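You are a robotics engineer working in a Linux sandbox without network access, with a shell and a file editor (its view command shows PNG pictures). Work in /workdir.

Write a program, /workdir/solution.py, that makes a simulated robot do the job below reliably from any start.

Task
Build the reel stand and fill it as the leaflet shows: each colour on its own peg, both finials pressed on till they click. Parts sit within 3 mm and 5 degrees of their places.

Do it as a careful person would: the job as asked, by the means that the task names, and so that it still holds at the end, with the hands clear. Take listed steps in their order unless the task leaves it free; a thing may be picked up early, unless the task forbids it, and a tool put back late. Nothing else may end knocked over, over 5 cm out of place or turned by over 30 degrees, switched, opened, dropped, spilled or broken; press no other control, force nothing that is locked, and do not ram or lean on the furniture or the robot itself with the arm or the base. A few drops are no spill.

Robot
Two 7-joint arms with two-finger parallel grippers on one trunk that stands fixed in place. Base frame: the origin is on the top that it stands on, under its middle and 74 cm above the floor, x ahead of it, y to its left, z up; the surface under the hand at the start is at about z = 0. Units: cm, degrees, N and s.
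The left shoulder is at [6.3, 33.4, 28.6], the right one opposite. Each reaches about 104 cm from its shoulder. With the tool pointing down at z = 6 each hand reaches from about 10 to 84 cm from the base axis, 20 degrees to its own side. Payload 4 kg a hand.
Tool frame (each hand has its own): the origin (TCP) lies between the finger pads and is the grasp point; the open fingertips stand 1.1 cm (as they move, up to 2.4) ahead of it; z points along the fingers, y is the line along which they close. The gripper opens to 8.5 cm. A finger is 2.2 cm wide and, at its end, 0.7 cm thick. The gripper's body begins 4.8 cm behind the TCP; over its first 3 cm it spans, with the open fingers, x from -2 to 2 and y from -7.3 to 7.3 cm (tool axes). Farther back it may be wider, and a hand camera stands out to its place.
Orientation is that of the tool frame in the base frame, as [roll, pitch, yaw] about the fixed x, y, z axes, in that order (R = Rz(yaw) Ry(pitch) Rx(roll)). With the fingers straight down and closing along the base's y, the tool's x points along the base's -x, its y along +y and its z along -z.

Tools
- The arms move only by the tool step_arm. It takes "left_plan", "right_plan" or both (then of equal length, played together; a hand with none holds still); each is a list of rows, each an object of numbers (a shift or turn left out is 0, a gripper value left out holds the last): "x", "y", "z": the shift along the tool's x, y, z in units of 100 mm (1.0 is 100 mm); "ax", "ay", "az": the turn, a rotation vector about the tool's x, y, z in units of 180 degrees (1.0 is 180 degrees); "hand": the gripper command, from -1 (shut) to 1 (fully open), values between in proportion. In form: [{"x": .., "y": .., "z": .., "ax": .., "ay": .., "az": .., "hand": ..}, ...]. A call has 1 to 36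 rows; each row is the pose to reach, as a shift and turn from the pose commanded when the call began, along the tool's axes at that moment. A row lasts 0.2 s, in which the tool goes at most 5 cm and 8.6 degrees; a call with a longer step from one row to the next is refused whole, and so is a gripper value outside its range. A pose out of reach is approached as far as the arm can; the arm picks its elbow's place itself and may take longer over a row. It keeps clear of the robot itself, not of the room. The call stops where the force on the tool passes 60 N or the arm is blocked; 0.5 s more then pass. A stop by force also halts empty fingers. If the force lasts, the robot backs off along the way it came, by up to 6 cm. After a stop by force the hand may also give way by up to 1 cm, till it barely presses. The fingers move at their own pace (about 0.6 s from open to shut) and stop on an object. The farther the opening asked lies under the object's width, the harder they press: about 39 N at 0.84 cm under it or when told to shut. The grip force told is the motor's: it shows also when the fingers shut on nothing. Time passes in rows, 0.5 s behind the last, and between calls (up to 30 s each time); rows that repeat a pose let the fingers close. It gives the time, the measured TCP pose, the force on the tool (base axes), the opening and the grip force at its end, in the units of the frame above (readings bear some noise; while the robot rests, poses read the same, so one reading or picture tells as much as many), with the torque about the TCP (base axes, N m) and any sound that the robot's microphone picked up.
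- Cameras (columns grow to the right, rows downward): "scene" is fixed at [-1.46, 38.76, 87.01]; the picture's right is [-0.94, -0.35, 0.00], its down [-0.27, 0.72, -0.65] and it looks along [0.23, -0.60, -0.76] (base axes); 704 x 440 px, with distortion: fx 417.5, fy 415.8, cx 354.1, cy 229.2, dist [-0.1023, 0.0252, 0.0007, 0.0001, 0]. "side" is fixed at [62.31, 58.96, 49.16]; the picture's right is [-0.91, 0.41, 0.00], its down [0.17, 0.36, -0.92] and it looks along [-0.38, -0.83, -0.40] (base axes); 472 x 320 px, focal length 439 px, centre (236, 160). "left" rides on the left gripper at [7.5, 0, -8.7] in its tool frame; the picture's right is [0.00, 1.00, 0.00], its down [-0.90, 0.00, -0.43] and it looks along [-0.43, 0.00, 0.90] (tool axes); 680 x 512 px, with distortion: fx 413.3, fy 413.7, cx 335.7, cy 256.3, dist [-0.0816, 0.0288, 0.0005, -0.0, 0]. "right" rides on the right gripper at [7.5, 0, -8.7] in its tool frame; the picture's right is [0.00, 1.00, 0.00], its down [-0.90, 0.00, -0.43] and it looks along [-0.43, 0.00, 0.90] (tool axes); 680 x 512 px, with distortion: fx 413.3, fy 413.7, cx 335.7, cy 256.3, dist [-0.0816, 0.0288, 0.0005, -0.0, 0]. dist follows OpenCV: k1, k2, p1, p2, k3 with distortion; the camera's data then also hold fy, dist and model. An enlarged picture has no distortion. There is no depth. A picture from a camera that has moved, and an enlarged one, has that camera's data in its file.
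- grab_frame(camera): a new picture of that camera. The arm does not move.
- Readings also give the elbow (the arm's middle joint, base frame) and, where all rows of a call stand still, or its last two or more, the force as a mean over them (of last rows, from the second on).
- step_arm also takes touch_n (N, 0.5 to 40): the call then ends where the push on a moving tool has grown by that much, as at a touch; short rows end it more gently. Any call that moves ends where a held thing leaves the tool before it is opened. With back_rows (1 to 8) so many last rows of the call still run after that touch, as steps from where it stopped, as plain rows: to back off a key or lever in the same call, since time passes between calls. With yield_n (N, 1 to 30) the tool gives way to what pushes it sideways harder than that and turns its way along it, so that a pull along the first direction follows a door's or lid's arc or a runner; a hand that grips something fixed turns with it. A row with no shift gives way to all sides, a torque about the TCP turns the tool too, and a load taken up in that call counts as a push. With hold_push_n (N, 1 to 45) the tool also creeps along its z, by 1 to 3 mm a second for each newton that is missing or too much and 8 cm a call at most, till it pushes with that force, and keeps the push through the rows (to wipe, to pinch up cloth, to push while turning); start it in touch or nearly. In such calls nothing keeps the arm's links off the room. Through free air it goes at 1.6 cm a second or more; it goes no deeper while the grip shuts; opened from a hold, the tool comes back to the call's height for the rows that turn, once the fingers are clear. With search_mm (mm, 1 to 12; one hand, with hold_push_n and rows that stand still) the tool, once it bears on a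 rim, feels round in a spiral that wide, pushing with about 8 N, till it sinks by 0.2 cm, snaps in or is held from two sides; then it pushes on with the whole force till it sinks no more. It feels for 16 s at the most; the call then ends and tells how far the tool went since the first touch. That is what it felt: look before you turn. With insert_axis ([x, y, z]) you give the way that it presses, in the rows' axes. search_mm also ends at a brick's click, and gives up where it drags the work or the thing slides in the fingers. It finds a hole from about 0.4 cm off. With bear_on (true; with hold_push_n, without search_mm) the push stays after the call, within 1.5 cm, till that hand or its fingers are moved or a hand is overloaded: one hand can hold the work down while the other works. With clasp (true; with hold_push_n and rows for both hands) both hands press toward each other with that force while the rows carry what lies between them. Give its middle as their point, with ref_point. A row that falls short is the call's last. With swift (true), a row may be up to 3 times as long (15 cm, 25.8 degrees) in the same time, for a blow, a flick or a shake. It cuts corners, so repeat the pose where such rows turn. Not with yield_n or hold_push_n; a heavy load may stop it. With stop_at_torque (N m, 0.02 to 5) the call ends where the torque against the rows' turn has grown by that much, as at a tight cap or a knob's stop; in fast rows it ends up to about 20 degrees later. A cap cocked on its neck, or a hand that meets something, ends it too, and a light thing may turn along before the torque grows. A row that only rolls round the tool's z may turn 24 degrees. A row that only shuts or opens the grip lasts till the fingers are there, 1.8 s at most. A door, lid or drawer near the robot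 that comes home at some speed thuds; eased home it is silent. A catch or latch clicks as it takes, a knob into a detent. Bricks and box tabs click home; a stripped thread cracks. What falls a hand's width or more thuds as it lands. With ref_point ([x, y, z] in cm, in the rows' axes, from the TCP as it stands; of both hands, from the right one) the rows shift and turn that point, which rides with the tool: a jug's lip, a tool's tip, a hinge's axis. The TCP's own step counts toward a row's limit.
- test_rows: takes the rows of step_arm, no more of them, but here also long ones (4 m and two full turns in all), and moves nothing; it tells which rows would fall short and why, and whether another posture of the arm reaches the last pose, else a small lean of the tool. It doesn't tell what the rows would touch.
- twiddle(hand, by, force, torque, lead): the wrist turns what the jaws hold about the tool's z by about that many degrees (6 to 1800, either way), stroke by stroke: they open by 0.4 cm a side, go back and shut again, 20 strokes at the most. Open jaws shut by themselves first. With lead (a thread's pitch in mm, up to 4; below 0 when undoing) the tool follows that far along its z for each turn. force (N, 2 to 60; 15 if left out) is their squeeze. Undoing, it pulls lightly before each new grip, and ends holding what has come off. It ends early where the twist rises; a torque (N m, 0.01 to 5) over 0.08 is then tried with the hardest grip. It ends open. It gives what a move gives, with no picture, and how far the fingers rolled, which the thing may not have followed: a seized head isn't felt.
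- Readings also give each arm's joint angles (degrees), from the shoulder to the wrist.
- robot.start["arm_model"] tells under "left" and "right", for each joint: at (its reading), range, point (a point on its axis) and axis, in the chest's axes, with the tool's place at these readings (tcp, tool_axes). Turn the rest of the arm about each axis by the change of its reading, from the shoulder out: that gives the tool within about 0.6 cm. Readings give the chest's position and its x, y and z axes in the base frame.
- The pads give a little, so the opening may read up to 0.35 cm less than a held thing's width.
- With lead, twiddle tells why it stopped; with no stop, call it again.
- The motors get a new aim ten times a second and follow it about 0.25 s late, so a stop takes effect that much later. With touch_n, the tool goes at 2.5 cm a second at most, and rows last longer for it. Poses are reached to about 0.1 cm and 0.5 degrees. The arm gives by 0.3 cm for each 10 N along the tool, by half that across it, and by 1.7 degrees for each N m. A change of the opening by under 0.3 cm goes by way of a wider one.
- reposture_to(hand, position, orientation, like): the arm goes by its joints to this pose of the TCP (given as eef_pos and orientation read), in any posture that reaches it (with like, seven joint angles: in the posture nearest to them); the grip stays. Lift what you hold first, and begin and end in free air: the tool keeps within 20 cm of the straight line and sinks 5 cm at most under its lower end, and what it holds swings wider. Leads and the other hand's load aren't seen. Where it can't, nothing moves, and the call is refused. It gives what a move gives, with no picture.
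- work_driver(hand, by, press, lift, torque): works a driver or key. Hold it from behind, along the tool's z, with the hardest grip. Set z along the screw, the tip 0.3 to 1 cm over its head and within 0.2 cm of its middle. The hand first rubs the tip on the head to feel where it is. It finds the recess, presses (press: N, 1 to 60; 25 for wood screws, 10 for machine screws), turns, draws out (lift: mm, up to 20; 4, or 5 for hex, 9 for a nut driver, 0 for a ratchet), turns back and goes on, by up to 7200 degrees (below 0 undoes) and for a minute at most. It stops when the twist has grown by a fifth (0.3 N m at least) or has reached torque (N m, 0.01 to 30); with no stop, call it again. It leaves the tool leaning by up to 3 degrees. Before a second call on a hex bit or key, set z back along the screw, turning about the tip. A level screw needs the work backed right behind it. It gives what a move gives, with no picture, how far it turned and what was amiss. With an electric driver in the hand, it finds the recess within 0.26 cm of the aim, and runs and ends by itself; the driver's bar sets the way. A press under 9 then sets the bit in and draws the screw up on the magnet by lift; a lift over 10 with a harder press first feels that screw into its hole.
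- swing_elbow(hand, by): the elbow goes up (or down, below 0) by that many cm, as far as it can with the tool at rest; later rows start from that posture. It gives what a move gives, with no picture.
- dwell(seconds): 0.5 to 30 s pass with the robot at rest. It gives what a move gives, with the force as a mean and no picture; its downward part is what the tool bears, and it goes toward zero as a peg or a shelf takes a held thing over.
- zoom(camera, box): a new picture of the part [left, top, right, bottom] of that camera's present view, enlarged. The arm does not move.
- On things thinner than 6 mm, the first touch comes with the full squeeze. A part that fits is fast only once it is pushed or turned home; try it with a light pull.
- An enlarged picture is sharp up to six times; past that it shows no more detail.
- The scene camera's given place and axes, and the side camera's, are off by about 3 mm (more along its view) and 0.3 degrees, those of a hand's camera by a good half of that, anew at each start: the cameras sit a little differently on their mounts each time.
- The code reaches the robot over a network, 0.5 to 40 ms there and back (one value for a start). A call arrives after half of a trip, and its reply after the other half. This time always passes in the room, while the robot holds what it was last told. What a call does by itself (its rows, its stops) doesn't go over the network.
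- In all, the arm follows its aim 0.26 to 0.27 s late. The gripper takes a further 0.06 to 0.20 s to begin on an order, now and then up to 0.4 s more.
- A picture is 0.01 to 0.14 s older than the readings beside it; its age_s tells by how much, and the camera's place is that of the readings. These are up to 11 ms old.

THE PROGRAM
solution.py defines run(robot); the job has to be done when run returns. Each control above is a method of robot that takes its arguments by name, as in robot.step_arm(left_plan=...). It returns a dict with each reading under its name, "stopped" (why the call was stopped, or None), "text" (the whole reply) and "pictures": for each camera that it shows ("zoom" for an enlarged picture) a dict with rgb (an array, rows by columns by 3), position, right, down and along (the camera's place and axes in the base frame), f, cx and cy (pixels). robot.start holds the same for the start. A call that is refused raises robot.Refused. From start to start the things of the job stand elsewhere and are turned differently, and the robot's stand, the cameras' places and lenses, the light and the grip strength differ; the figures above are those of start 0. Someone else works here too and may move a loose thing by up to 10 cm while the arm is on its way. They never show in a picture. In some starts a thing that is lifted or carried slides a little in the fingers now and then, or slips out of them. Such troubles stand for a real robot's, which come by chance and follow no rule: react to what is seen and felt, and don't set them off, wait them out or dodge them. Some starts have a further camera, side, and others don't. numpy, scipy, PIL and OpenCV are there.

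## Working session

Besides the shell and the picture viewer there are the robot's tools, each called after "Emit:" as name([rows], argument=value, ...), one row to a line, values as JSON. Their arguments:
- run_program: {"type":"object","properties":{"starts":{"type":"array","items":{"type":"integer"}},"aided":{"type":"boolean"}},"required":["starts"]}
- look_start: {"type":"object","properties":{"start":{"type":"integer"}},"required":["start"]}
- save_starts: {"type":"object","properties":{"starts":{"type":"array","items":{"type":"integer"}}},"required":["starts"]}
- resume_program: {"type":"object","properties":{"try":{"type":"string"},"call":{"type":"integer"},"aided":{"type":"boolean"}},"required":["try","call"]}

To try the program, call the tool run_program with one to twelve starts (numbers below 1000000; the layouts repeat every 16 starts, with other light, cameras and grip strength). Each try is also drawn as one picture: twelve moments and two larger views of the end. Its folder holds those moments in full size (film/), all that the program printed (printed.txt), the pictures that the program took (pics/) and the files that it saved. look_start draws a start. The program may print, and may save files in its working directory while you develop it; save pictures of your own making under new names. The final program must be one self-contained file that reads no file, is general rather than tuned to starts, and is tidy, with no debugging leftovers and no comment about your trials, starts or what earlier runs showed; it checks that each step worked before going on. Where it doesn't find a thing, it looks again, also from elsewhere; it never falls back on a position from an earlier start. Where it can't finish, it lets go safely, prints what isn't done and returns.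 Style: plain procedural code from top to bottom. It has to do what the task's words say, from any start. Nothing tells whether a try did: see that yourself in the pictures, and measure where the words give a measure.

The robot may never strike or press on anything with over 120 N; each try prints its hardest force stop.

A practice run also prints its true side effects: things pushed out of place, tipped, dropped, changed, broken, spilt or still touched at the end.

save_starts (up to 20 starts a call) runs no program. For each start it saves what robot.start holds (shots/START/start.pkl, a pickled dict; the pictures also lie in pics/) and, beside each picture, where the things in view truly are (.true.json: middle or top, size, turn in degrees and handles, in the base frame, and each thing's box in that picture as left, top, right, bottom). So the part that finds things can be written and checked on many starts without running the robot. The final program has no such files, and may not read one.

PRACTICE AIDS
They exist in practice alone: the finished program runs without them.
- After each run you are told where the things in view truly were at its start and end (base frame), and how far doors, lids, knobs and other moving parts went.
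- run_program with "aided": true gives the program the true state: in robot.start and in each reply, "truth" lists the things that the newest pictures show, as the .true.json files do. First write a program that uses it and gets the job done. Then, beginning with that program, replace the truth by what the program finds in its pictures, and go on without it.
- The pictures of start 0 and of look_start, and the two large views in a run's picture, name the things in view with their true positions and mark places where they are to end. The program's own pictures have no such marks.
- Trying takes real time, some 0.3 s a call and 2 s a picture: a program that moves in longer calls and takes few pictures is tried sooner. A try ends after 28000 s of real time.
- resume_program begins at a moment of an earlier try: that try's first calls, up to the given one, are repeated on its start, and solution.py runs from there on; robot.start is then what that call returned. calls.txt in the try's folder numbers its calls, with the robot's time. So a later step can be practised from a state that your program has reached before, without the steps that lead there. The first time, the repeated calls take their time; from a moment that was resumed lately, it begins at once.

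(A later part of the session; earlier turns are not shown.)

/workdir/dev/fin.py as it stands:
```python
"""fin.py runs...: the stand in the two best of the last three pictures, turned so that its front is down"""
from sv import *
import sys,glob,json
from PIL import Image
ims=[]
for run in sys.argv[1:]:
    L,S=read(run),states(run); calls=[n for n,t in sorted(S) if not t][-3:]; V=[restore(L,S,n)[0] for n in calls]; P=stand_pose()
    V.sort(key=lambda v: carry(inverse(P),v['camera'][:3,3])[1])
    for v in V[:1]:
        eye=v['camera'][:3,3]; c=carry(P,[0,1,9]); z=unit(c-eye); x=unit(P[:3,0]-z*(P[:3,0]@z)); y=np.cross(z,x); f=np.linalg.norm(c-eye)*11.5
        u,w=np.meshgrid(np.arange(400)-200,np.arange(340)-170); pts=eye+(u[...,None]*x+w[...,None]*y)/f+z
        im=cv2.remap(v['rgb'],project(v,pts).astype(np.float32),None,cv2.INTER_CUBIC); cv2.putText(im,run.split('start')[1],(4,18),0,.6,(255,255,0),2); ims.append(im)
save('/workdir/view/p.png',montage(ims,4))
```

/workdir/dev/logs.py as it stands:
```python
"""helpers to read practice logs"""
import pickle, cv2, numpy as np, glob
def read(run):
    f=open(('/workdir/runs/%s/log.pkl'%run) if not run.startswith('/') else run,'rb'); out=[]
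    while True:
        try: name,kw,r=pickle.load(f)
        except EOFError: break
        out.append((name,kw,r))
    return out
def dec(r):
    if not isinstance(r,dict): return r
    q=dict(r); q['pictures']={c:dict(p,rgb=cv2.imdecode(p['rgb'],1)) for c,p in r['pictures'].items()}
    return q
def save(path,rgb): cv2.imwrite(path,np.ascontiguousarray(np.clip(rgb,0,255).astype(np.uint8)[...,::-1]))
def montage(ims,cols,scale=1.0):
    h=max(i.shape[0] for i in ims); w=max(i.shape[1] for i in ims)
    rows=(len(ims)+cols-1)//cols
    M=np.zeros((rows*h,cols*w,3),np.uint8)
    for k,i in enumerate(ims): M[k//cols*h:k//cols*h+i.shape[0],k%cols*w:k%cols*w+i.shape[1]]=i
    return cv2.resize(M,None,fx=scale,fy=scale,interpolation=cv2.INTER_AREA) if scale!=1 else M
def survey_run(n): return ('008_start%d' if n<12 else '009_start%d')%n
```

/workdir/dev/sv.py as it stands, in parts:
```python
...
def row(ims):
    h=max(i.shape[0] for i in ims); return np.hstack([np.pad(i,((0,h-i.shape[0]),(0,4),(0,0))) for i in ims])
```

Emit:
run_program(starts=[120,121,122,123,124,125,126,127])

```text
start 120: the program ran to its end; ended at 1361 s after 934 calls; force stops 0; side effects: none; picture: runs/017_start120/film.png
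truly, at the start (base frame, cm): reel stand base middle [25.0, 8.1, 0.9], turned -167.0 degrees; stepped cheek middle [31.1, -10.0, 8.4], turned -101.0 degrees; stepped cheek middle [30.5, -16.7, 8.4], turned -90.0 degrees; peg rail middle [29.5, 24.5, 2.2], turned 1.0 degrees; peg rail middle [34.8, 31.2, 2.2], turned -1.0 degrees; peg rail middle [37.5, 38.0, 2.2], turned 1.0 degrees; white thread reel middle [41.5, -23.9, 2.2], turned -87.0 degrees; grey thread reel middle [39.3, -38.9, 2.2], turned -40.0 degrees; brown thread reel middle [47.1, -25.4, 2.2], turned -73.0 degrees; black thread reel middle [9.8, -14.9, 2.2], turned 11.0 degrees; teal thread reel middle [18.3, -31.2, 2.2], turned -79.0 degrees; blue thread reel middle [15.4, -23.4, 2.2], turned -168.0 degrees; purple thread reel middle [63.4, -27.4, 2.2], turned 62.0 degrees; pink thread reel middle [28.8, -37.5, 2.2], turned 135.0 degrees; red thread reel middle [19.1, -37.2, 2.2], turned -162.0 degrees; orange thread reel middle [31.5, -26.2, 2.2], turned 146.0 degrees
truly, at the end (base frame, cm): reel stand base middle [25.0, 8.1, 0.9], turned -167.0 degrees; stepped cheek middle [35.2, 10.4, 9.4], turned -167.0 degrees; stepped cheek middle [14.8, 5.8, 9.4], turned -167.0 degrees; peg rail middle [23.7, 14.0, 5.8], turned 13.0 degrees; peg rail middle [24.8, 9.1, 8.3], turned -167.0 degrees; peg rail middle [25.9, 4.1, 10.8], turned 13.0 degrees; white thread reel middle [30.5, 15.6, 7.0], turned -119.0 degrees; grey thread reel middle [25.9, 14.5, 7.0], turned -101.0 degrees; brown thread reel middle [21.4, 13.5, 7.0], turned -15.0 degrees; black thread reel middle [17.0, 12.5, 7.0], turned 39.0 degrees; teal thread reel middle [31.5, 10.6, 9.5], turned -171.0 degrees; blue thread reel middle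 [27.1, 9.7, 9.5], turned -111.0 degrees; purple thread reel middle [22.7, 8.6, 9.5], turned -15.0 degrees; pink thread reel middle [18.1, 7.5, 9.5], turned 88.0 degrees; red thread reel middle [32.7, 5.7, 12.0], turned 4.0 degrees; orange thread reel middle [28.2, 4.6, 12.0], turned -171.0 degrees
The reel stand is built and filled.
real 1265 s, cpu 95 s

start 121: the program ran to its end; ended at 1728 s after 1127 calls; force stops 0; side effects: none; picture: runs/017_start121/film.png
truly, at the start (base frame, cm): reel stand base middle [28.9, 1.2, 0.9], turned -3.0 degrees; stepped cheek middle [32.8, -11.9, 8.4], turned -87.0 degrees; stepped cheek middle [29.2, -16.3, 8.4], turned -93.0 degrees; peg rail middle [22.7, 20.4, 2.2], turned 175.0 degrees; peg rail middle [31.8, 29.6, 2.2], turned -4.0 degrees; peg rail middle [28.5, 38.1, 2.2], turned -170.0 degrees; white thread reel middle [24.3, -27.1, 2.2], turned 44.0 degrees; grey thread reel middle [18.6, -31.5, 2.2], turned 121.0 degrees; brown thread reel middle [35.6, -33.8, 2.2], turned -88.0 degrees; black thread reel middle [58.6, -19.7, 2.2], turned 129.0 degrees; teal thread reel middle [44.4, -22.8, 2.2], turned 37.0 degrees; blue thread reel middle [38.9, -27.5, 2.2], turned 21.0 degrees; purple thread reel middle [48.0, -12.6, 2.2], turned -139.0 degrees; pink thread reel middle [52.7, -19.2, 2.2], turned -53.0 degrees; red thread reel middle [15.9, -41.3, 2.2], turned 128.0 degrees; orange thread reel middle [35.1, -40.1, 2.2], turned 179.0 degrees
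truly, at the end (base frame, cm): reel stand base middle [28.8, 1.3, 0.9], turned -3.0 degrees; stepped cheek middle [39.4, 0.7, 9.4], turned -3.0 degrees; stepped cheek middle [18.4, 1.7, 9.4], turned -3.0 degrees; peg rail middle [29.1, 5.2, 10.8], turned 177.0 degrees; peg rail middle [28.6, -4.7, 5.8], turned -3.0 degrees; peg rail middle [28.9, 0.2, 8.3], turned 177.0 degrees; white thread reel middle [21.7, -4.4, 7.0], turned 72.0 degrees; grey thread reel middle [26.4, -4.6, 7.0], turned 29.0 degrees; brown thread reel middle [30.9, -4.8, 7.0], turned 5.0 degrees; black thread reel middle [35.5, -5.0, 7.0], turned 156.0 degrees; teal thread reel middle [21.9, 0.4, 9.5], turned 49.0 degrees; blue thread reel middle [26.6, 0.2, 9.5], turned 18.0 degrees; purple thread reel middle [31.2, 0.1, 9.5], turned -158.0 degrees; pink thread reel middle [35.8, -0.2, 9.5], turned -85.0 degrees; red thread reel middle [22.2, 5.7, 12.0], turned 110.0 degrees; orange thread reel middle [26.8, 5.3, 12.0], turned 116.0 degrees
A part slipped out of the right hand at the step: left cheek.
A part slipped out of the right hand at the step: left cheek.
The reel stand is built and filled.
real 1574 s, cpu 202 s

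start 122: the program ran to its end; ended at 1633 s after 1106 calls; force stops 0; side effects: none; picture: runs/017_start122/film.png
truly, at the start (base frame, cm): reel stand base middle [34.9, 17.1, 0.9], turned -85.0 degrees; stepped cheek middle [26.3, -0.9, 8.4], turned -104.0 degrees; stepped cheek middle [27.5, -10.8, 8.4], turned -115.0 degrees; peg rail middle [36.1, 34.1, 2.2], turned -2.0 degrees; peg rail middle [39.2, 56.0, 2.2], turned 5.0 degrees; peg rail middle [22.2, 42.7, 2.2], turned -169.0 degrees; white thread reel middle [10.0, -22.3, 2.2], turned 65.0 degrees; grey thread reel middle [6.5, -12.8, 2.2], turned -135.0 degrees; brown thread reel middle [38.9, -26.9, 2.2], turned -7.0 degrees; black thread reel middle [43.0, -16.7, 2.2], turned -117.0 degrees; teal thread reel middle [44.5, -32.5, 2.2], turned -6.0 degrees; blue thread reel middle [52.6, -16.7, 2.2], turned -94.0 degrees; purple thread reel middle [33.8, -25.3, 2.2], turned 178.0 degrees; pink thread reel middle [6.5, 10.3, 2.2], turned 127.0 degrees; red thread reel middle [18.9, 10.1, 2.2], turned -25.0 degrees; orange thread reel middle [65.5, -18.7, 2.2], turned -70.0 degrees
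truly, at the end (base frame, cm): reel stand base middle [34.9, 17.1, 0.9], turned -85.0 degrees; stepped cheek middle [34.0, 27.6, 9.4], turned -85.0 degrees; stepped cheek middle [35.8, 6.6, 9.4], turned -85.0 degrees; peg rail middle [39.0, 17.4, 10.8], turned -85.0 degrees; peg rail middle [28.9, 16.6, 5.8], turned -85.0 degrees; peg rail middle [33.9, 17.0, 8.3], turned 95.0 degrees; white thread reel middle [28.4, 23.4, 7.0], turned 10.0 degrees; grey thread reel middle [28.6, 18.9, 7.0], turned 94.0 degrees; brown thread reel middle [29.2, 14.2, 7.0], turned 88.0 degrees; black thread reel middle [29.4, 9.7, 7.0], turned 172.0 degrees; teal thread reel middle [33.4, 23.8, 9.5], turned 119.0 degrees; blue thread reel middle [33.8, 19.3, 9.5], turned -89.0 degrees; purple thread reel middle [34.1, 14.7, 9.5], turned 152.0 degrees; pink thread reel middle [34.5, 10.1, 9.5], turned 27.0 degrees; red thread reel middle [38.4, 24.2, 12.0], turned -95.0 degrees; orange thread reel middle [38.9, 19.7, 12.0], turned 54.0 degrees
A part slipped out of the left hand at the step: middle rail.
A part slipped out of the left hand at the step: yellow reel.
A part slipped out of the left hand at the step: yellow reel.
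The reel stand is built and filled.
real 1535 s, cpu 176 s

start 123: the program ran to its end; ended at 775 s after 510 calls; force stops 0; side effects: none; picture: runs/017_start123/film.png
truly, at the start (base frame, cm): reel stand base middle [26.1, -0.5, 0.9], turned -86.0 degrees; stepped cheek middle [23.1, -18.0, 8.4], turned -92.0 degrees; stepped cheek middle [25.5, -21.7, 8.4], turned -90.0 degrees; peg rail middle [27.8, 18.1, 2.2], turned 6.0 degrees; peg rail middle [28.0, 25.6, 2.2], turned 0.0 degrees; peg rail middle [30.0, 32.3, 2.2], turned 4.0 degrees; white thread reel middle [41.9, -21.0, 2.2], turned 149.0 degrees; grey thread reel middle [41.5, -29.0, 2.2], turned -144.0 degrees; brown thread reel middle [27.2, -50.2, 2.2], turned 67.0 degrees; black thread reel middle [7.9, -15.6, 2.2], turned 6.0 degrees; teal thread reel middle [26.6, -31.8, 2.2], turned -53.0 degrees; blue thread reel middle [1.9, -43.2, 2.2], turned -80.0 degrees; purple thread reel middle [32.6, -26.8, 2.2], turned 28.0 degrees; pink thread reel middle [2.7, -18.0, 2.2], turned 164.0 degrees; red thread reel middle [12.3, -24.6, 2.2], turned -43.0 degrees; orange thread reel middle [10.5, -8.9, 2.2], turned -59.0 degrees
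truly, at the end (base frame, cm): reel stand base middle [26.2, -0.5, 0.9], turned -86.0 degrees; stepped cheek middle [25.4, 10.0, 9.4], turned -86.0 degrees; stepped cheek middle [26.9, -11.0, 9.4], turned -86.0 degrees; peg rail middle [30.1, -0.2, 10.8], turned 94.0 degrees; peg rail middle [25.1, -0.6, 8.3], turned -86.0 degrees; peg rail middle [20.1, -0.9, 5.8], turned -86.0 degrees; white thread reel middle [41.9, -21.0, 2.2], turned 149.0 degrees; grey thread reel middle [41.5, -29.0, 2.2], turned -144.0 degrees; brown thread reel middle [27.2, -50.2, 2.2], turned 67.0 degrees; black thread reel middle [7.9, -15.6, 2.2], turned 6.0 degrees; teal thread reel middle [24.6, 6.3, 9.5], turned -4.0 degrees; blue thread reel middle [1.9, -43.2, 2.2], turned -80.0 degrees; purple thread reel middle [32.6, -26.8, 2.2], turned 28.0 degrees; pink thread reel middle [2.7, -18.0, 2.2], turned 164.0 degrees; red thread reel middle [29.6, 6.8, 12.0], turned -159.0 degrees; orange thread reel middle [29.9, 2.1, 12.0], turned -21.0 degrees
Not done: blue reel, purple reel, pink reel, white reel, grey reel, brown reel, black reel, top bar, left finial, right finial.
real 877 s, cpu 211 s

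start 124: the program ran to its end; ended at 1411 s after 971 calls; force stops 0; side effects: none; picture: runs/017_start124/film.png
truly, at the start (base frame, cm): reel stand base middle [24.9, 10.9, 0.9], turned -86.0 degrees; stepped cheek middle [27.2, -6.0, 8.4], turned -89.0 degrees; stepped cheek middle [28.0, -11.0, 8.4], turned -82.0 degrees; peg rail middle [24.2, 29.1, 2.2], turned 2.0 degrees; peg rail middle [23.8, 37.4, 2.2], turned -1.0 degrees; peg rail middle [26.4, 45.3, 2.2], turned 167.0 degrees; white thread reel middle [10.3, -6.0, 2.2], turned -114.0 degrees; grey thread reel middle [28.5, -23.0, 2.2], turned 94.0 degrees; brown thread reel middle [21.7, -36.5, 2.2], turned -2.0 degrees; black thread reel middle [5.3, 10.9, 2.2], turned 155.0 degrees; teal thread reel middle [28.0, -28.1, 2.2], turned -27.0 degrees; blue thread reel middle [44.3, -12.4, 2.2], turned -110.0 degrees; purple thread reel middle [35.8, -32.3, 2.2], turned -2.0 degrees; pink thread reel middle [34.3, -17.3, 2.2], turned 158.0 degrees; red thread reel middle [24.9, -17.2, 2.2], turned -166.0 degrees; orange thread reel middle [0.2, -22.2, 2.2], turned -52.0 degrees
truly, at the end (base frame, cm): reel stand base middle [24.9, 10.9, 0.9], turned -86.0 degrees; stepped cheek middle [24.2, 21.3, 9.4], turned -86.0 degrees; stepped cheek middle [25.7, 0.4, 9.4], turned -86.0 degrees; peg rail middle [19.0, 10.4, 5.8], turned -86.0 degrees; peg rail middle [29.0, 11.1, 10.8], turned -86.0 degrees; peg rail middle [24.0, 10.8, 8.3], turned 94.0 degrees; white thread reel middle [18.6, 17.3, 7.0], turned -80.0 degrees; grey thread reel middle [18.9, 12.7, 7.0], turned -141.0 degrees; brown thread reel middle [19.1, 8.2, 7.0], turned 167.0 degrees; black thread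 reel middle [19.5, 3.5, 7.0], turned -80.0 degrees; teal thread reel middle [23.5, 17.6, 9.5], turned 38.0 degrees; blue thread reel middle [23.8, 13.1, 9.5], turned -31.0 degrees; purple thread reel middle [24.2, 8.4, 9.5], turned 108.0 degrees; pink thread reel middle [24.5, 3.8, 9.5], turned 87.0 degrees; red thread reel middle [28.5, 17.9, 12.0], turned -86.0 degrees; orange thread reel middle [28.8, 13.4, 12.0], turned 163.0 degrees
The reel stand is built and filled.
real 1333 s, cpu 102 s

start 125: the program ran to its end; ended at 1734 s after 1149 calls; force stops 0; side effects: none; picture: runs/017_start125/film.png
truly, at the start (base frame, cm): reel stand base middle [21.3, 6.3, 0.9], turned -6.0 degrees; stepped cheek middle [33.7, -9.0, 8.4], turned -102.0 degrees; stepped cheek middle [31.0, -15.4, 8.4], turned -87.0 degrees; peg rail middle [25.2, 23.9, 2.2], turned -3.0 degrees; peg rail middle [31.0, 29.9, 2.2], turned -1.0 degrees; peg rail middle [28.7, 42.1, 2.2], turned -21.0 degrees; white thread reel middle [33.0, -28.7, 2.2], turned -60.0 degrees; grey thread reel middle [7.6, -14.4, 2.2], turned -38.0 degrees; brown thread reel middle [63.1, -21.0, 2.2], turned 43.0 degrees; black thread reel middle [22.5, -44.9, 2.2], turned -40.0 degrees; teal thread reel middle [41.6, -36.3, 2.2], turned -35.0 degrees; blue thread reel middle [24.6, -29.5, 2.2], turned 39.0 degrees; purple thread reel middle [53.4, -28.8, 2.2], turned 55.0 degrees; pink thread reel middle [51.8, -36.0, 2.2], turned -85.0 degrees; red thread reel middle [49.0, -17.0, 2.2], turned 41.0 degrees; orange thread reel middle [17.9, -29.6, 2.2], turned 29.0 degrees
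truly, at the end (base frame, cm): reel stand base middle [21.4, 6.3, 0.9], turned -6.0 degrees; stepped cheek middle [31.8, 5.2, 9.4], turned 174.0 degrees; stepped cheek middle [10.9, 7.4, 9.4], turned 174.0 degrees; peg rail middle [22.1, 12.2, 5.8], turned -6.0 degrees; peg rail middle [21.5, 7.3, 8.3], turned -6.0 degrees; peg rail middle [20.9, 2.3, 10.8], turned -6.0 degrees; white thread reel middle [28.9, 11.5, 7.0], turned -109.0 degrees; grey thread reel middle [24.4, 12.0, 7.0], turned 46.0 degrees; brown thread reel middle [19.8, 12.5, 7.0], turned 158.0 degrees; black thread reel middle [15.2, 13.0, 7.0], turned -10.0 degrees; teal thread reel middle [28.4, 6.5, 9.5], turned -35.0 degrees; blue thread reel middle [23.8, 7.0, 9.5], turned 47.0 degrees; purple thread reel middle [19.2, 7.6, 9.5], turned -42.0 degrees; pink thread reel middle [14.7, 8.1, 9.5], turned 43.0 degrees; red thread reel middle [27.8, 1.5, 12.0], turned 35.0 degrees; orange thread reel middle [23.2, 2.1, 12.0], turned -7.0 degrees
A part slipped out of the left hand at the step: teal reel.
A part slipped out of the right hand at the step: black reel.
The reel stand is built and filled.
real 1555 s, cpu 166 s

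start 126: the program ran to its end; ended at 1318 s after 920 calls; force stops 0; side effects: none; picture: runs/017_start126/film.png
truly, at the start (base frame, cm): reel stand base middle [22.8, 6.6, 0.9], turned -164.0 degrees; stepped cheek middle [19.3, -11.5, 8.4], turned -86.0 degrees; stepped cheek middle [30.5, -16.7, 8.4], turned -90.0 degrees; peg rail middle [34.9, 25.3, 2.2], turned 0.0 degrees; peg rail middle [27.7, 32.2, 2.2], turned 0.0 degrees; peg rail middle [30.9, 44.7, 2.2], turned -164.0 degrees; white thread reel middle [26.7, -27.2, 2.2], turned 125.0 degrees; grey thread reel middle [55.3, -33.2, 2.2], turned -81.0 degrees; brown thread reel middle [35.5, -10.3, 2.2], turned 29.0 degrees; black thread reel middle [34.9, -21.2, 2.2], turned 43.0 degrees; teal thread reel middle [46.2, -48.3, 2.2], turned -40.0 degrees; blue thread reel middle [47.1, -22.2, 2.2], turned -35.0 degrees; purple thread reel middle [24.5, -44.4, 2.2], turned -68.0 degrees; pink thread reel middle [16.9, -45.5, 2.2], turned -144.0 degrees; red thread reel middle [43.1, -34.3, 2.2], turned -57.0 degrees; orange thread reel middle [42.4, -27.9, 2.2], turned -7.0 degrees
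truly, at the end (base frame, cm): reel stand base middle [22.8, 6.6, 0.9], turned -164.0 degrees; stepped cheek middle [12.7, 3.7, 9.4], turned -164.0 degrees; stepped cheek middle [32.9, 9.5, 9.4], turned -164.0 degrees; peg rail middle [21.2, 12.4, 5.8], turned 16.0 degrees; peg rail middle [22.5, 7.6, 8.3], turned 16.0 degrees; peg rail middle [24.0, 2.8, 10.8], turned -164.0 degrees; white thread reel middle [27.8, 14.3, 7.0], turned 140.0 degrees; grey thread reel middle [23.5, 13.1, 7.0], turned 55.0 degrees; brown thread reel middle [19.0, 11.7, 7.0], turned 120.0 degrees; black thread reel middle [14.6, 10.5, 7.0], turned 179.0 degrees; teal thread reel middle [29.2, 9.5, 9.5], turned -113.0 degrees; blue thread reel middle [24.7, 8.2, 9.5], turned -78.0 degrees; purple thread reel middle [20.3, 6.9, 9.5], turned -96.0 degrees; pink thread reel middle [15.9, 5.6, 9.5], turned 171.0 degrees; red thread reel middle [30.6, 4.7, 12.0], turned -41.0 degrees; orange thread reel middle [26.1, 3.4, 12.0], turned 55.0 degrees
The reel stand is built and filled.
real 1224 s, cpu 91 s

start 127: the program ran to its end; ended at 1319 s after 939 calls; force stops 0; side effects: none; picture: runs/017_start127/film.png
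truly, at the start (base frame, cm): reel stand base middle [23.9, 14.8, 0.9], turned 168.0 degrees; stepped cheek middle [28.9, -1.1, 8.4], turned -87.0 degrees; stepped cheek middle [23.5, -5.9, 8.4], turned -87.0 degrees; peg rail middle [33.6, 32.9, 2.2], turned -176.0 degrees; peg rail middle [38.4, 40.9, 2.2], turned -4.0 degrees; peg rail middle [29.7, 52.2, 2.2], turned 7.0 degrees; white thread reel middle [20.4, -18.5, 2.2], turned -145.0 degrees; grey thread reel middle [26.7, -26.4, 2.2], turned 31.0 degrees; brown thread reel middle [33.5, -33.3, 2.2], turned -166.0 degrees; black thread reel middle [50.2, -2.7, 2.2], turned -175.0 degrees; teal thread reel middle [49.3, 7.1, 2.2], turned -16.0 degrees; blue thread reel middle [10.7, -6.0, 2.2], turned -58.0 degrees; purple thread reel middle [35.6, -8.6, 2.2], turned 150.0 degrees; pink thread reel middle [37.0, -18.6, 2.2], turned -142.0 degrees; red thread reel middle [63.0, -12.1, 2.2], turned -7.0 degrees; orange thread reel middle [43.6, -31.1, 2.2], turned 101.0 degrees
truly, at the end (base frame, cm): reel stand base middle [23.9, 14.8, 0.9], turned 168.0 degrees; stepped cheek middle [13.7, 16.9, 9.4], turned 168.0 degrees; stepped cheek middle [34.2, 12.7, 9.4], turned 168.0 degrees; peg rail middle [25.2, 20.6, 5.8], turned -12.0 degrees; peg rail middle [24.2, 15.8, 8.3], turned -12.0 degrees; peg rail middle [23.2, 10.8, 10.8], turned -12.0 degrees; white thread reel middle [32.0, 19.2, 7.0], turned -127.0 degrees; grey thread reel middle [27.4, 20.2, 7.0], turned 49.0 degrees; brown thread reel middle [22.9, 21.0, 7.0], turned -133.0 degrees; black thread reel middle [18.5, 21.9, 7.0], turned 84.0 degrees; teal thread reel middle [31.0, 14.4, 9.5], turned -73.0 degrees; blue thread reel middle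 [26.5, 15.3, 9.5], turned 65.0 degrees; purple thread reel middle [21.9, 16.3, 9.5], turned 139.0 degrees; pink thread reel middle [17.4, 17.2, 9.5], turned -50.0 degrees; red thread reel middle [30.0, 9.4, 12.0], turned -64.0 degrees; orange thread reel middle [25.4, 10.4, 12.0], turned 165.0 degrees
The reel stand is built and filled.
real 1239 s, cpu 93 s
```

```bash
cd /workdir/dev; python3 fin.py 017_start12{0,1,2,4,5,6,7}; python3 st.py 017_start12{0,1,2,3,4,5,6,7} | sed 's/ st0\.[0-4][0-9]*\/[0-9]*@[0-9]*//g' | grep -vE "^ o o|fin .*click> S-?0.[0-2][0-9]/0.[89][0-9]/[0-9]*( o o o)?$" | cut -c1-200; python3 tr.py 017_start123 500 512 -c | cut -c1-150 | head -20
```

```text
== 017_start120
127 right che r0: L0.64>0.76(0.18,1)@150 <-0.31 0.01> S0.14/0.95/205
279 red ree l2: noway*2
279 red ree l3: ?ree0.01 f:ree0.69
== 017_start121
93 left che r0: L0.38>0.73(0.19,5)@125 <0.26 0.45> <0.14 0.39> S0.61/0.96/215 o o o f:che0.79
192 shift che r0 (18,2,1.5|-0.0,0.1,1.0)>(12,8|1):
228 left che r0: o o o f:che0.75
275 left che r0: thud SLIP@304 o o o f:che0.77
340 shift che l20 (17,18,2.1|-0.7,-0.2,0.7)>(50,18|1):
481 middle rai l2: L0.43>0.80(0.12,3)@506 <0.02 0.02> S0.02/0.95/261
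840 white ree l0: L0.22>0.51(0.24,1)@863 L0.52>0.52(0.00,0)@867 L0.54>0.54(0.00,0)@872 <-0.09 -0.08> S-0.06/0.97/127
912 brown ree l1: L0.25>0.80(0.15,1)@946 <0.04 0.09> S0.05/0.94/123
1057 right fin l1: <0.00 0.00 click> S0.07/0.79/71 o o o
== 017_start122
163 bottom rai l0: L0.45>0.78(0.16,4)@197 L0.45>0.72(0.35,2)@206 <0.13 0.61> <-0.01 0.08> S0.00/0.85/276
224 middle rai l2: o o o f:rai0.86
409 yellow ree l0: o o noway o f:ree0.83
478 yellow ree l0: SLIP@496 o o o f:ree0.82
== 017_start123
131 right che l0: L0.72>0.76(0.13,2)@169 L0.67>0.83(0.14,2)@173 <-0.08 -0.05> S0.11/0.95/196
374 yellow ree l3: L0.21>0.84(0.20,0)@406 <0.06 0.07> S-0.04/0.95/116
497 blue ree r18: noway*2
506 blue ree r8: noway*2
506 blue ree r101: noway*2
506 blue ree r87: noway*2
506 shift ree r12 (2,-43,0.0|0.0,0.0,1.0)>(26,-43|1): noway*2
506 shift ree r24 (2,-43,0.0|0.0,0.0,1.0)>(26,-43|1): noway*2
506 shift ree r41 (2,-43,0.0|0.0,0.0,1.0)>(26,-43|1): noway*2
506 shift ree r40 (2,-43,0.0|0.0,0.0,1.0)>(26,-43|1): noway*2
506 shift ree r48 (2,-43,0.0|0.0,0.0,1.0)>(26,-43|1): noway*2
506 shift ree r47 (2,-43,0.0|0.0,0.0,1.0)>(26,-43|1): noway*2
506 shift ree r29 (2,-43,0.0|0.0,0.0,1.0)>(26,-43|1): noway*2
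506 shift ree r78 (2,-43,0.0|0.0,0.0,1.0)>(26,-43|1): noway*2
506 shift ree r105 (2,-43,0.0|0.0,0.0,1.0)>(26,-43|1): noway*2
506 shift ree r109 (2,-43,0.0|0.0,0.0,1.0)>(26,-43|1): noway*2
506 blue ree r18: noway*2
506 blue ree r8: noway*2
506 blue ree r101: noway*2
506 blue ree r87: noway*2
506 shift ree r12 (2,-43,0.0|0.0,0.0,1.0)>(26,-43|1): noway*2
506 shift ree r24 (2,-43,0.0|0.0,0.0,1.0)>(26,-43|1): noway*2
506 shift ree r41 (2,-43,0.0|0.0,0.0,1.0)>(26,-43|1): noway*2
506 shift ree r40 (2,-43,0.0|0.0,0.0,1.0)>(26,-43|1): noway*2
506 shift ree r48 (2,-43,0.0|0.0,0.0,1.0)>(26,-43|1): noway*2
506 shift ree r47 (2,-43,0.0|0.0,0.0,1.0)>(26,-43|1): noway*2
== 017_start124
 noway*4 o o o o o o o o o
== 017_start125
129 right che r0: L0.65>0.73(0.18,1)@153 <-0.00 -0.00> S0.12/0.96/205
418 teal ree l3: SLIP@443 thud o o o f:ree0.86
795 black ree r5: thud o o o f:ree0.66
883 shift ree l20 (46,-1,1.5|-1.0,-0.0,0.0)>(48,-12|0): L0.44>0.79(0.03,4)@906
913 shift ree l18 (48,-12,1.4|-1.0,0.0,0.0)>(48,-12|1): ?ree0.64 L0.38>0.77(0.21,3)@943
== 017_start126
88 left che r1: L0.59>0.68(0.22,1)@117 L0.51>0.66(0.21,1)@128 <-0.01 0.30> S0.13/0.90/221
== 017_start127
130 right che r0: L0.65>0.76(0.20,1)@159 <-0.16 0.04> S0.11/0.92/205
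841 right fin r1: L0.59>0.71(0.18,3)@863 L0.66>0.77(0.28,3)@867 L0.62>0.69(0.03,12)@872 <0.05 0.06 click> S-0.48/0.95/60 o o o
506 # no way right [44.53 -47.02 43.] [0.98 -43.48 14.45]
506 # no way right [44.53 -47.02 43.] [0.98 -43.48 14.45]
506 # STEP blue reel right ('right' 8) [1.93 -43.23] None
506 # no way right [44.53 -47.02 43.] [1.21 -43.42 13.65]
506 # no way right [44.53 -47.02 43.] [1.21 -43.42 13.65]
506 # STEP blue reel right ('right' 101) [1.93 -43.23] None
506 # no way right [44.53 -47.02 43.] [0.76 -43.54 15.15]
506 # no way right [44.53 -47.02 43.] [0.76 -43.54 15.15]
506 # STEP blue reel right ('right' 87) [1.93 -43.23] None
506 # no way right [44.53 -47.02 43.] [0.44 -43.63 14.49]
506 # no way right [44.53 -47.02 43.] [0.44 -43.63 14.49]
506 # STEP shift reel right ('right' 12) [1.93 -43.23 0.] [0. 0. 1.] [25.93 -43.23 0.] [0. 0. 1.]
506 # no way right [44.53 -47.02 43.] [1.02 -43.47 13.47]
506 # no way right [44.53 -47.02 43.] [1.02 -43.47 13.47]
506 # STEP shift reel right ('right' 24) [1.93 -43.23 0.] [0. 0. 1.] [25.93 -43.23 0.] [0. 0. 1.]
506 # no way right [44.53 -47.02 43.] [0.73 -43.55 14.27]
506 # no way right [44.53 -47.02 43.] [0.73 -43.55 14.27]
506 # STEP shift reel right ('right' 41) [1.93 -43.23 0.] [0. 0. 1.] [25.93 -43.23 0.] [0. 0. 1.]
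506 # no way right [44.53 -47.02 43.] [0.68 -43.56 12.3]
506 # no way right [44.53 -47.02 43.] [0.68 -43.56 12.3]
```

View /workdir/view/p.png

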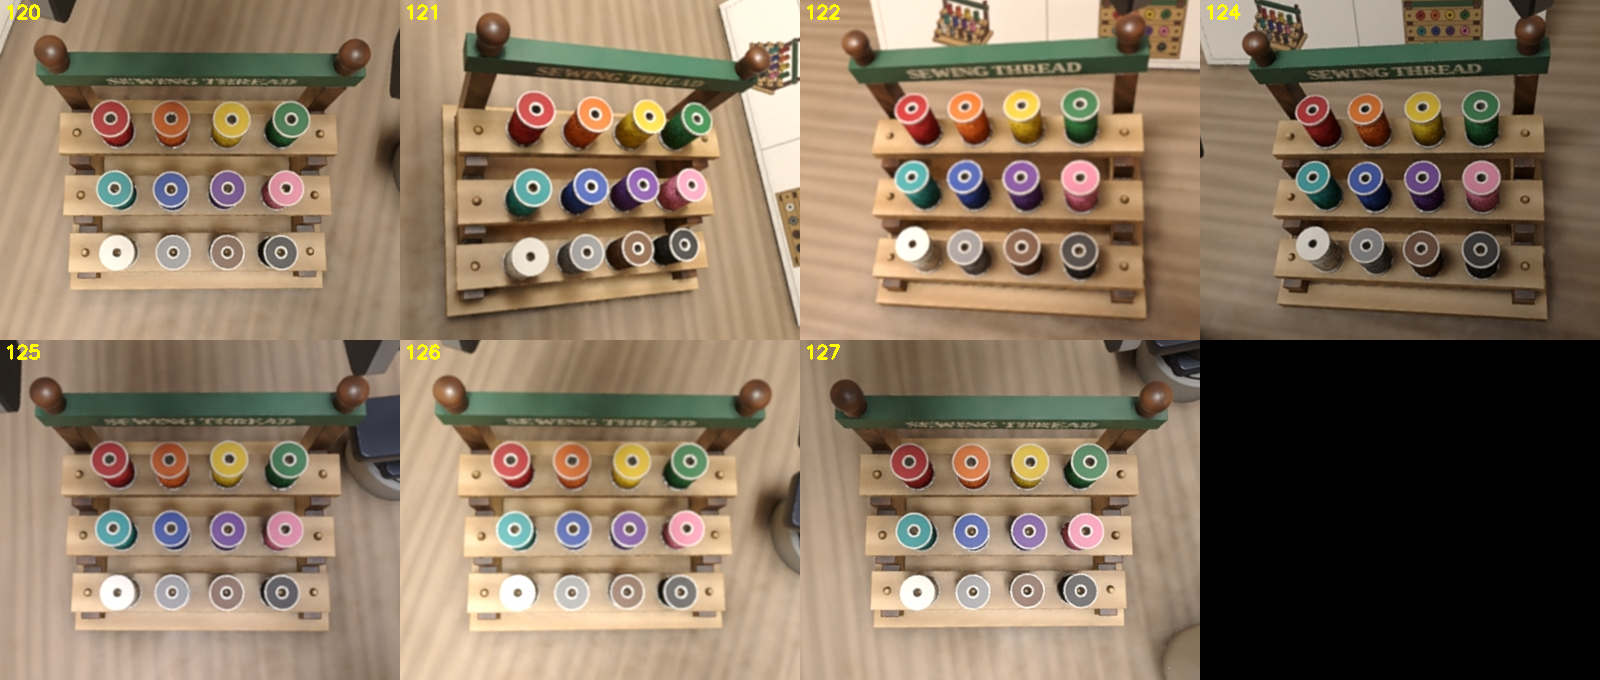

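```bash
cd /workdir/dev && grep -E "^(88[0-9]|89[0-9]) " ../runs/015_start11/trace.txt | cut -c1-140 | grep -E "settle|grab" ; python3 - <<'EOF'
from sv import *
from PIL import Image
import glob
L=read('015_start11'); n=[k for k in range(880,893) if L[k][0]=='grab_frame'][0]
a=dec(L[n][2])['pictures']['right']['rgb']
b=np.array(Image.open(sorted(glob.glob('/workdir/runs/017_start123/film/*'))[-1]).convert('RGB'))
save('/workdir/view/p.png',row([a,b]))
EOF
```

```text
880 t1449 settle/settle/call r p[8.39, -39.04, 40.18] F[0.8, -0.8, 1.0] w5.24 g0 J[-94, -22, 3, 109, -6, 112, 57]  
881 t1451 settle/settle/call r p[5.95, -37.37, 38.68] F[-0.1, -0.4, 0.2] w5.24 g0 J[-124, -15, 4, 114, -5, 114, 30]  
882 t1453 settle/settle/call r p[3.82, -40.69, 38.76] F[-0.3, -0.6, -0.8] w5.24 g0 J[-132, -5, 9, 111, -9, 115, 4]  
883 t1455 settle/settle/call r p[0.44, -43.65, 37.24] F[0.3, -0.4, 0.1] w5.24 g0 J[-145, 5, 5, 109, -12, 113, -15]  
885 t1458 settle/settle/call r p[0.48, -43.61, 14.21] F[0.7, -0.9, -0.5] w5.24 g0 J[-146, 31, 4, 129, -14, 68, -3]  
887 take/look/call grab_frame r
890 t1466 settle/settle/call r p[0.73, -43.58, 5.25] F[1.0, 0.5, 1.2] w5.24 g0 J[-148, 47, 2, 131, -16, 51, 1]  
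893 take/look/call grab_frame r
896 t1479 settle/settle/call r p[3.89, -41.1, 40.75] F[0.3, 0.6, 0.0] w2.92 g28 J[-122, -13, 4, 106, -6, 114, 6]  
897 t1481 settle/settle/call r p[5.31, -40.73, 42.23] F[-0.1, 0.2, 0.1] w2.92 g28 J[-90, -21, 2, 103, 1, 113, 13]  
898 t1483 settle/settle/call r p[6.51, -42.38, 42.29] F[-0.5, 0.3, -0.3] w2.92 g29 J[-57, -21, 2, 104, 9, 112, 13]  
899 t1485 settle/settle/call r p[9.14, -46.67, 42.27] F[-0.3, 0.2, 0.3] w2.92 g28 J[-31, -13, 0, 104, 21, 112, 26]  
```

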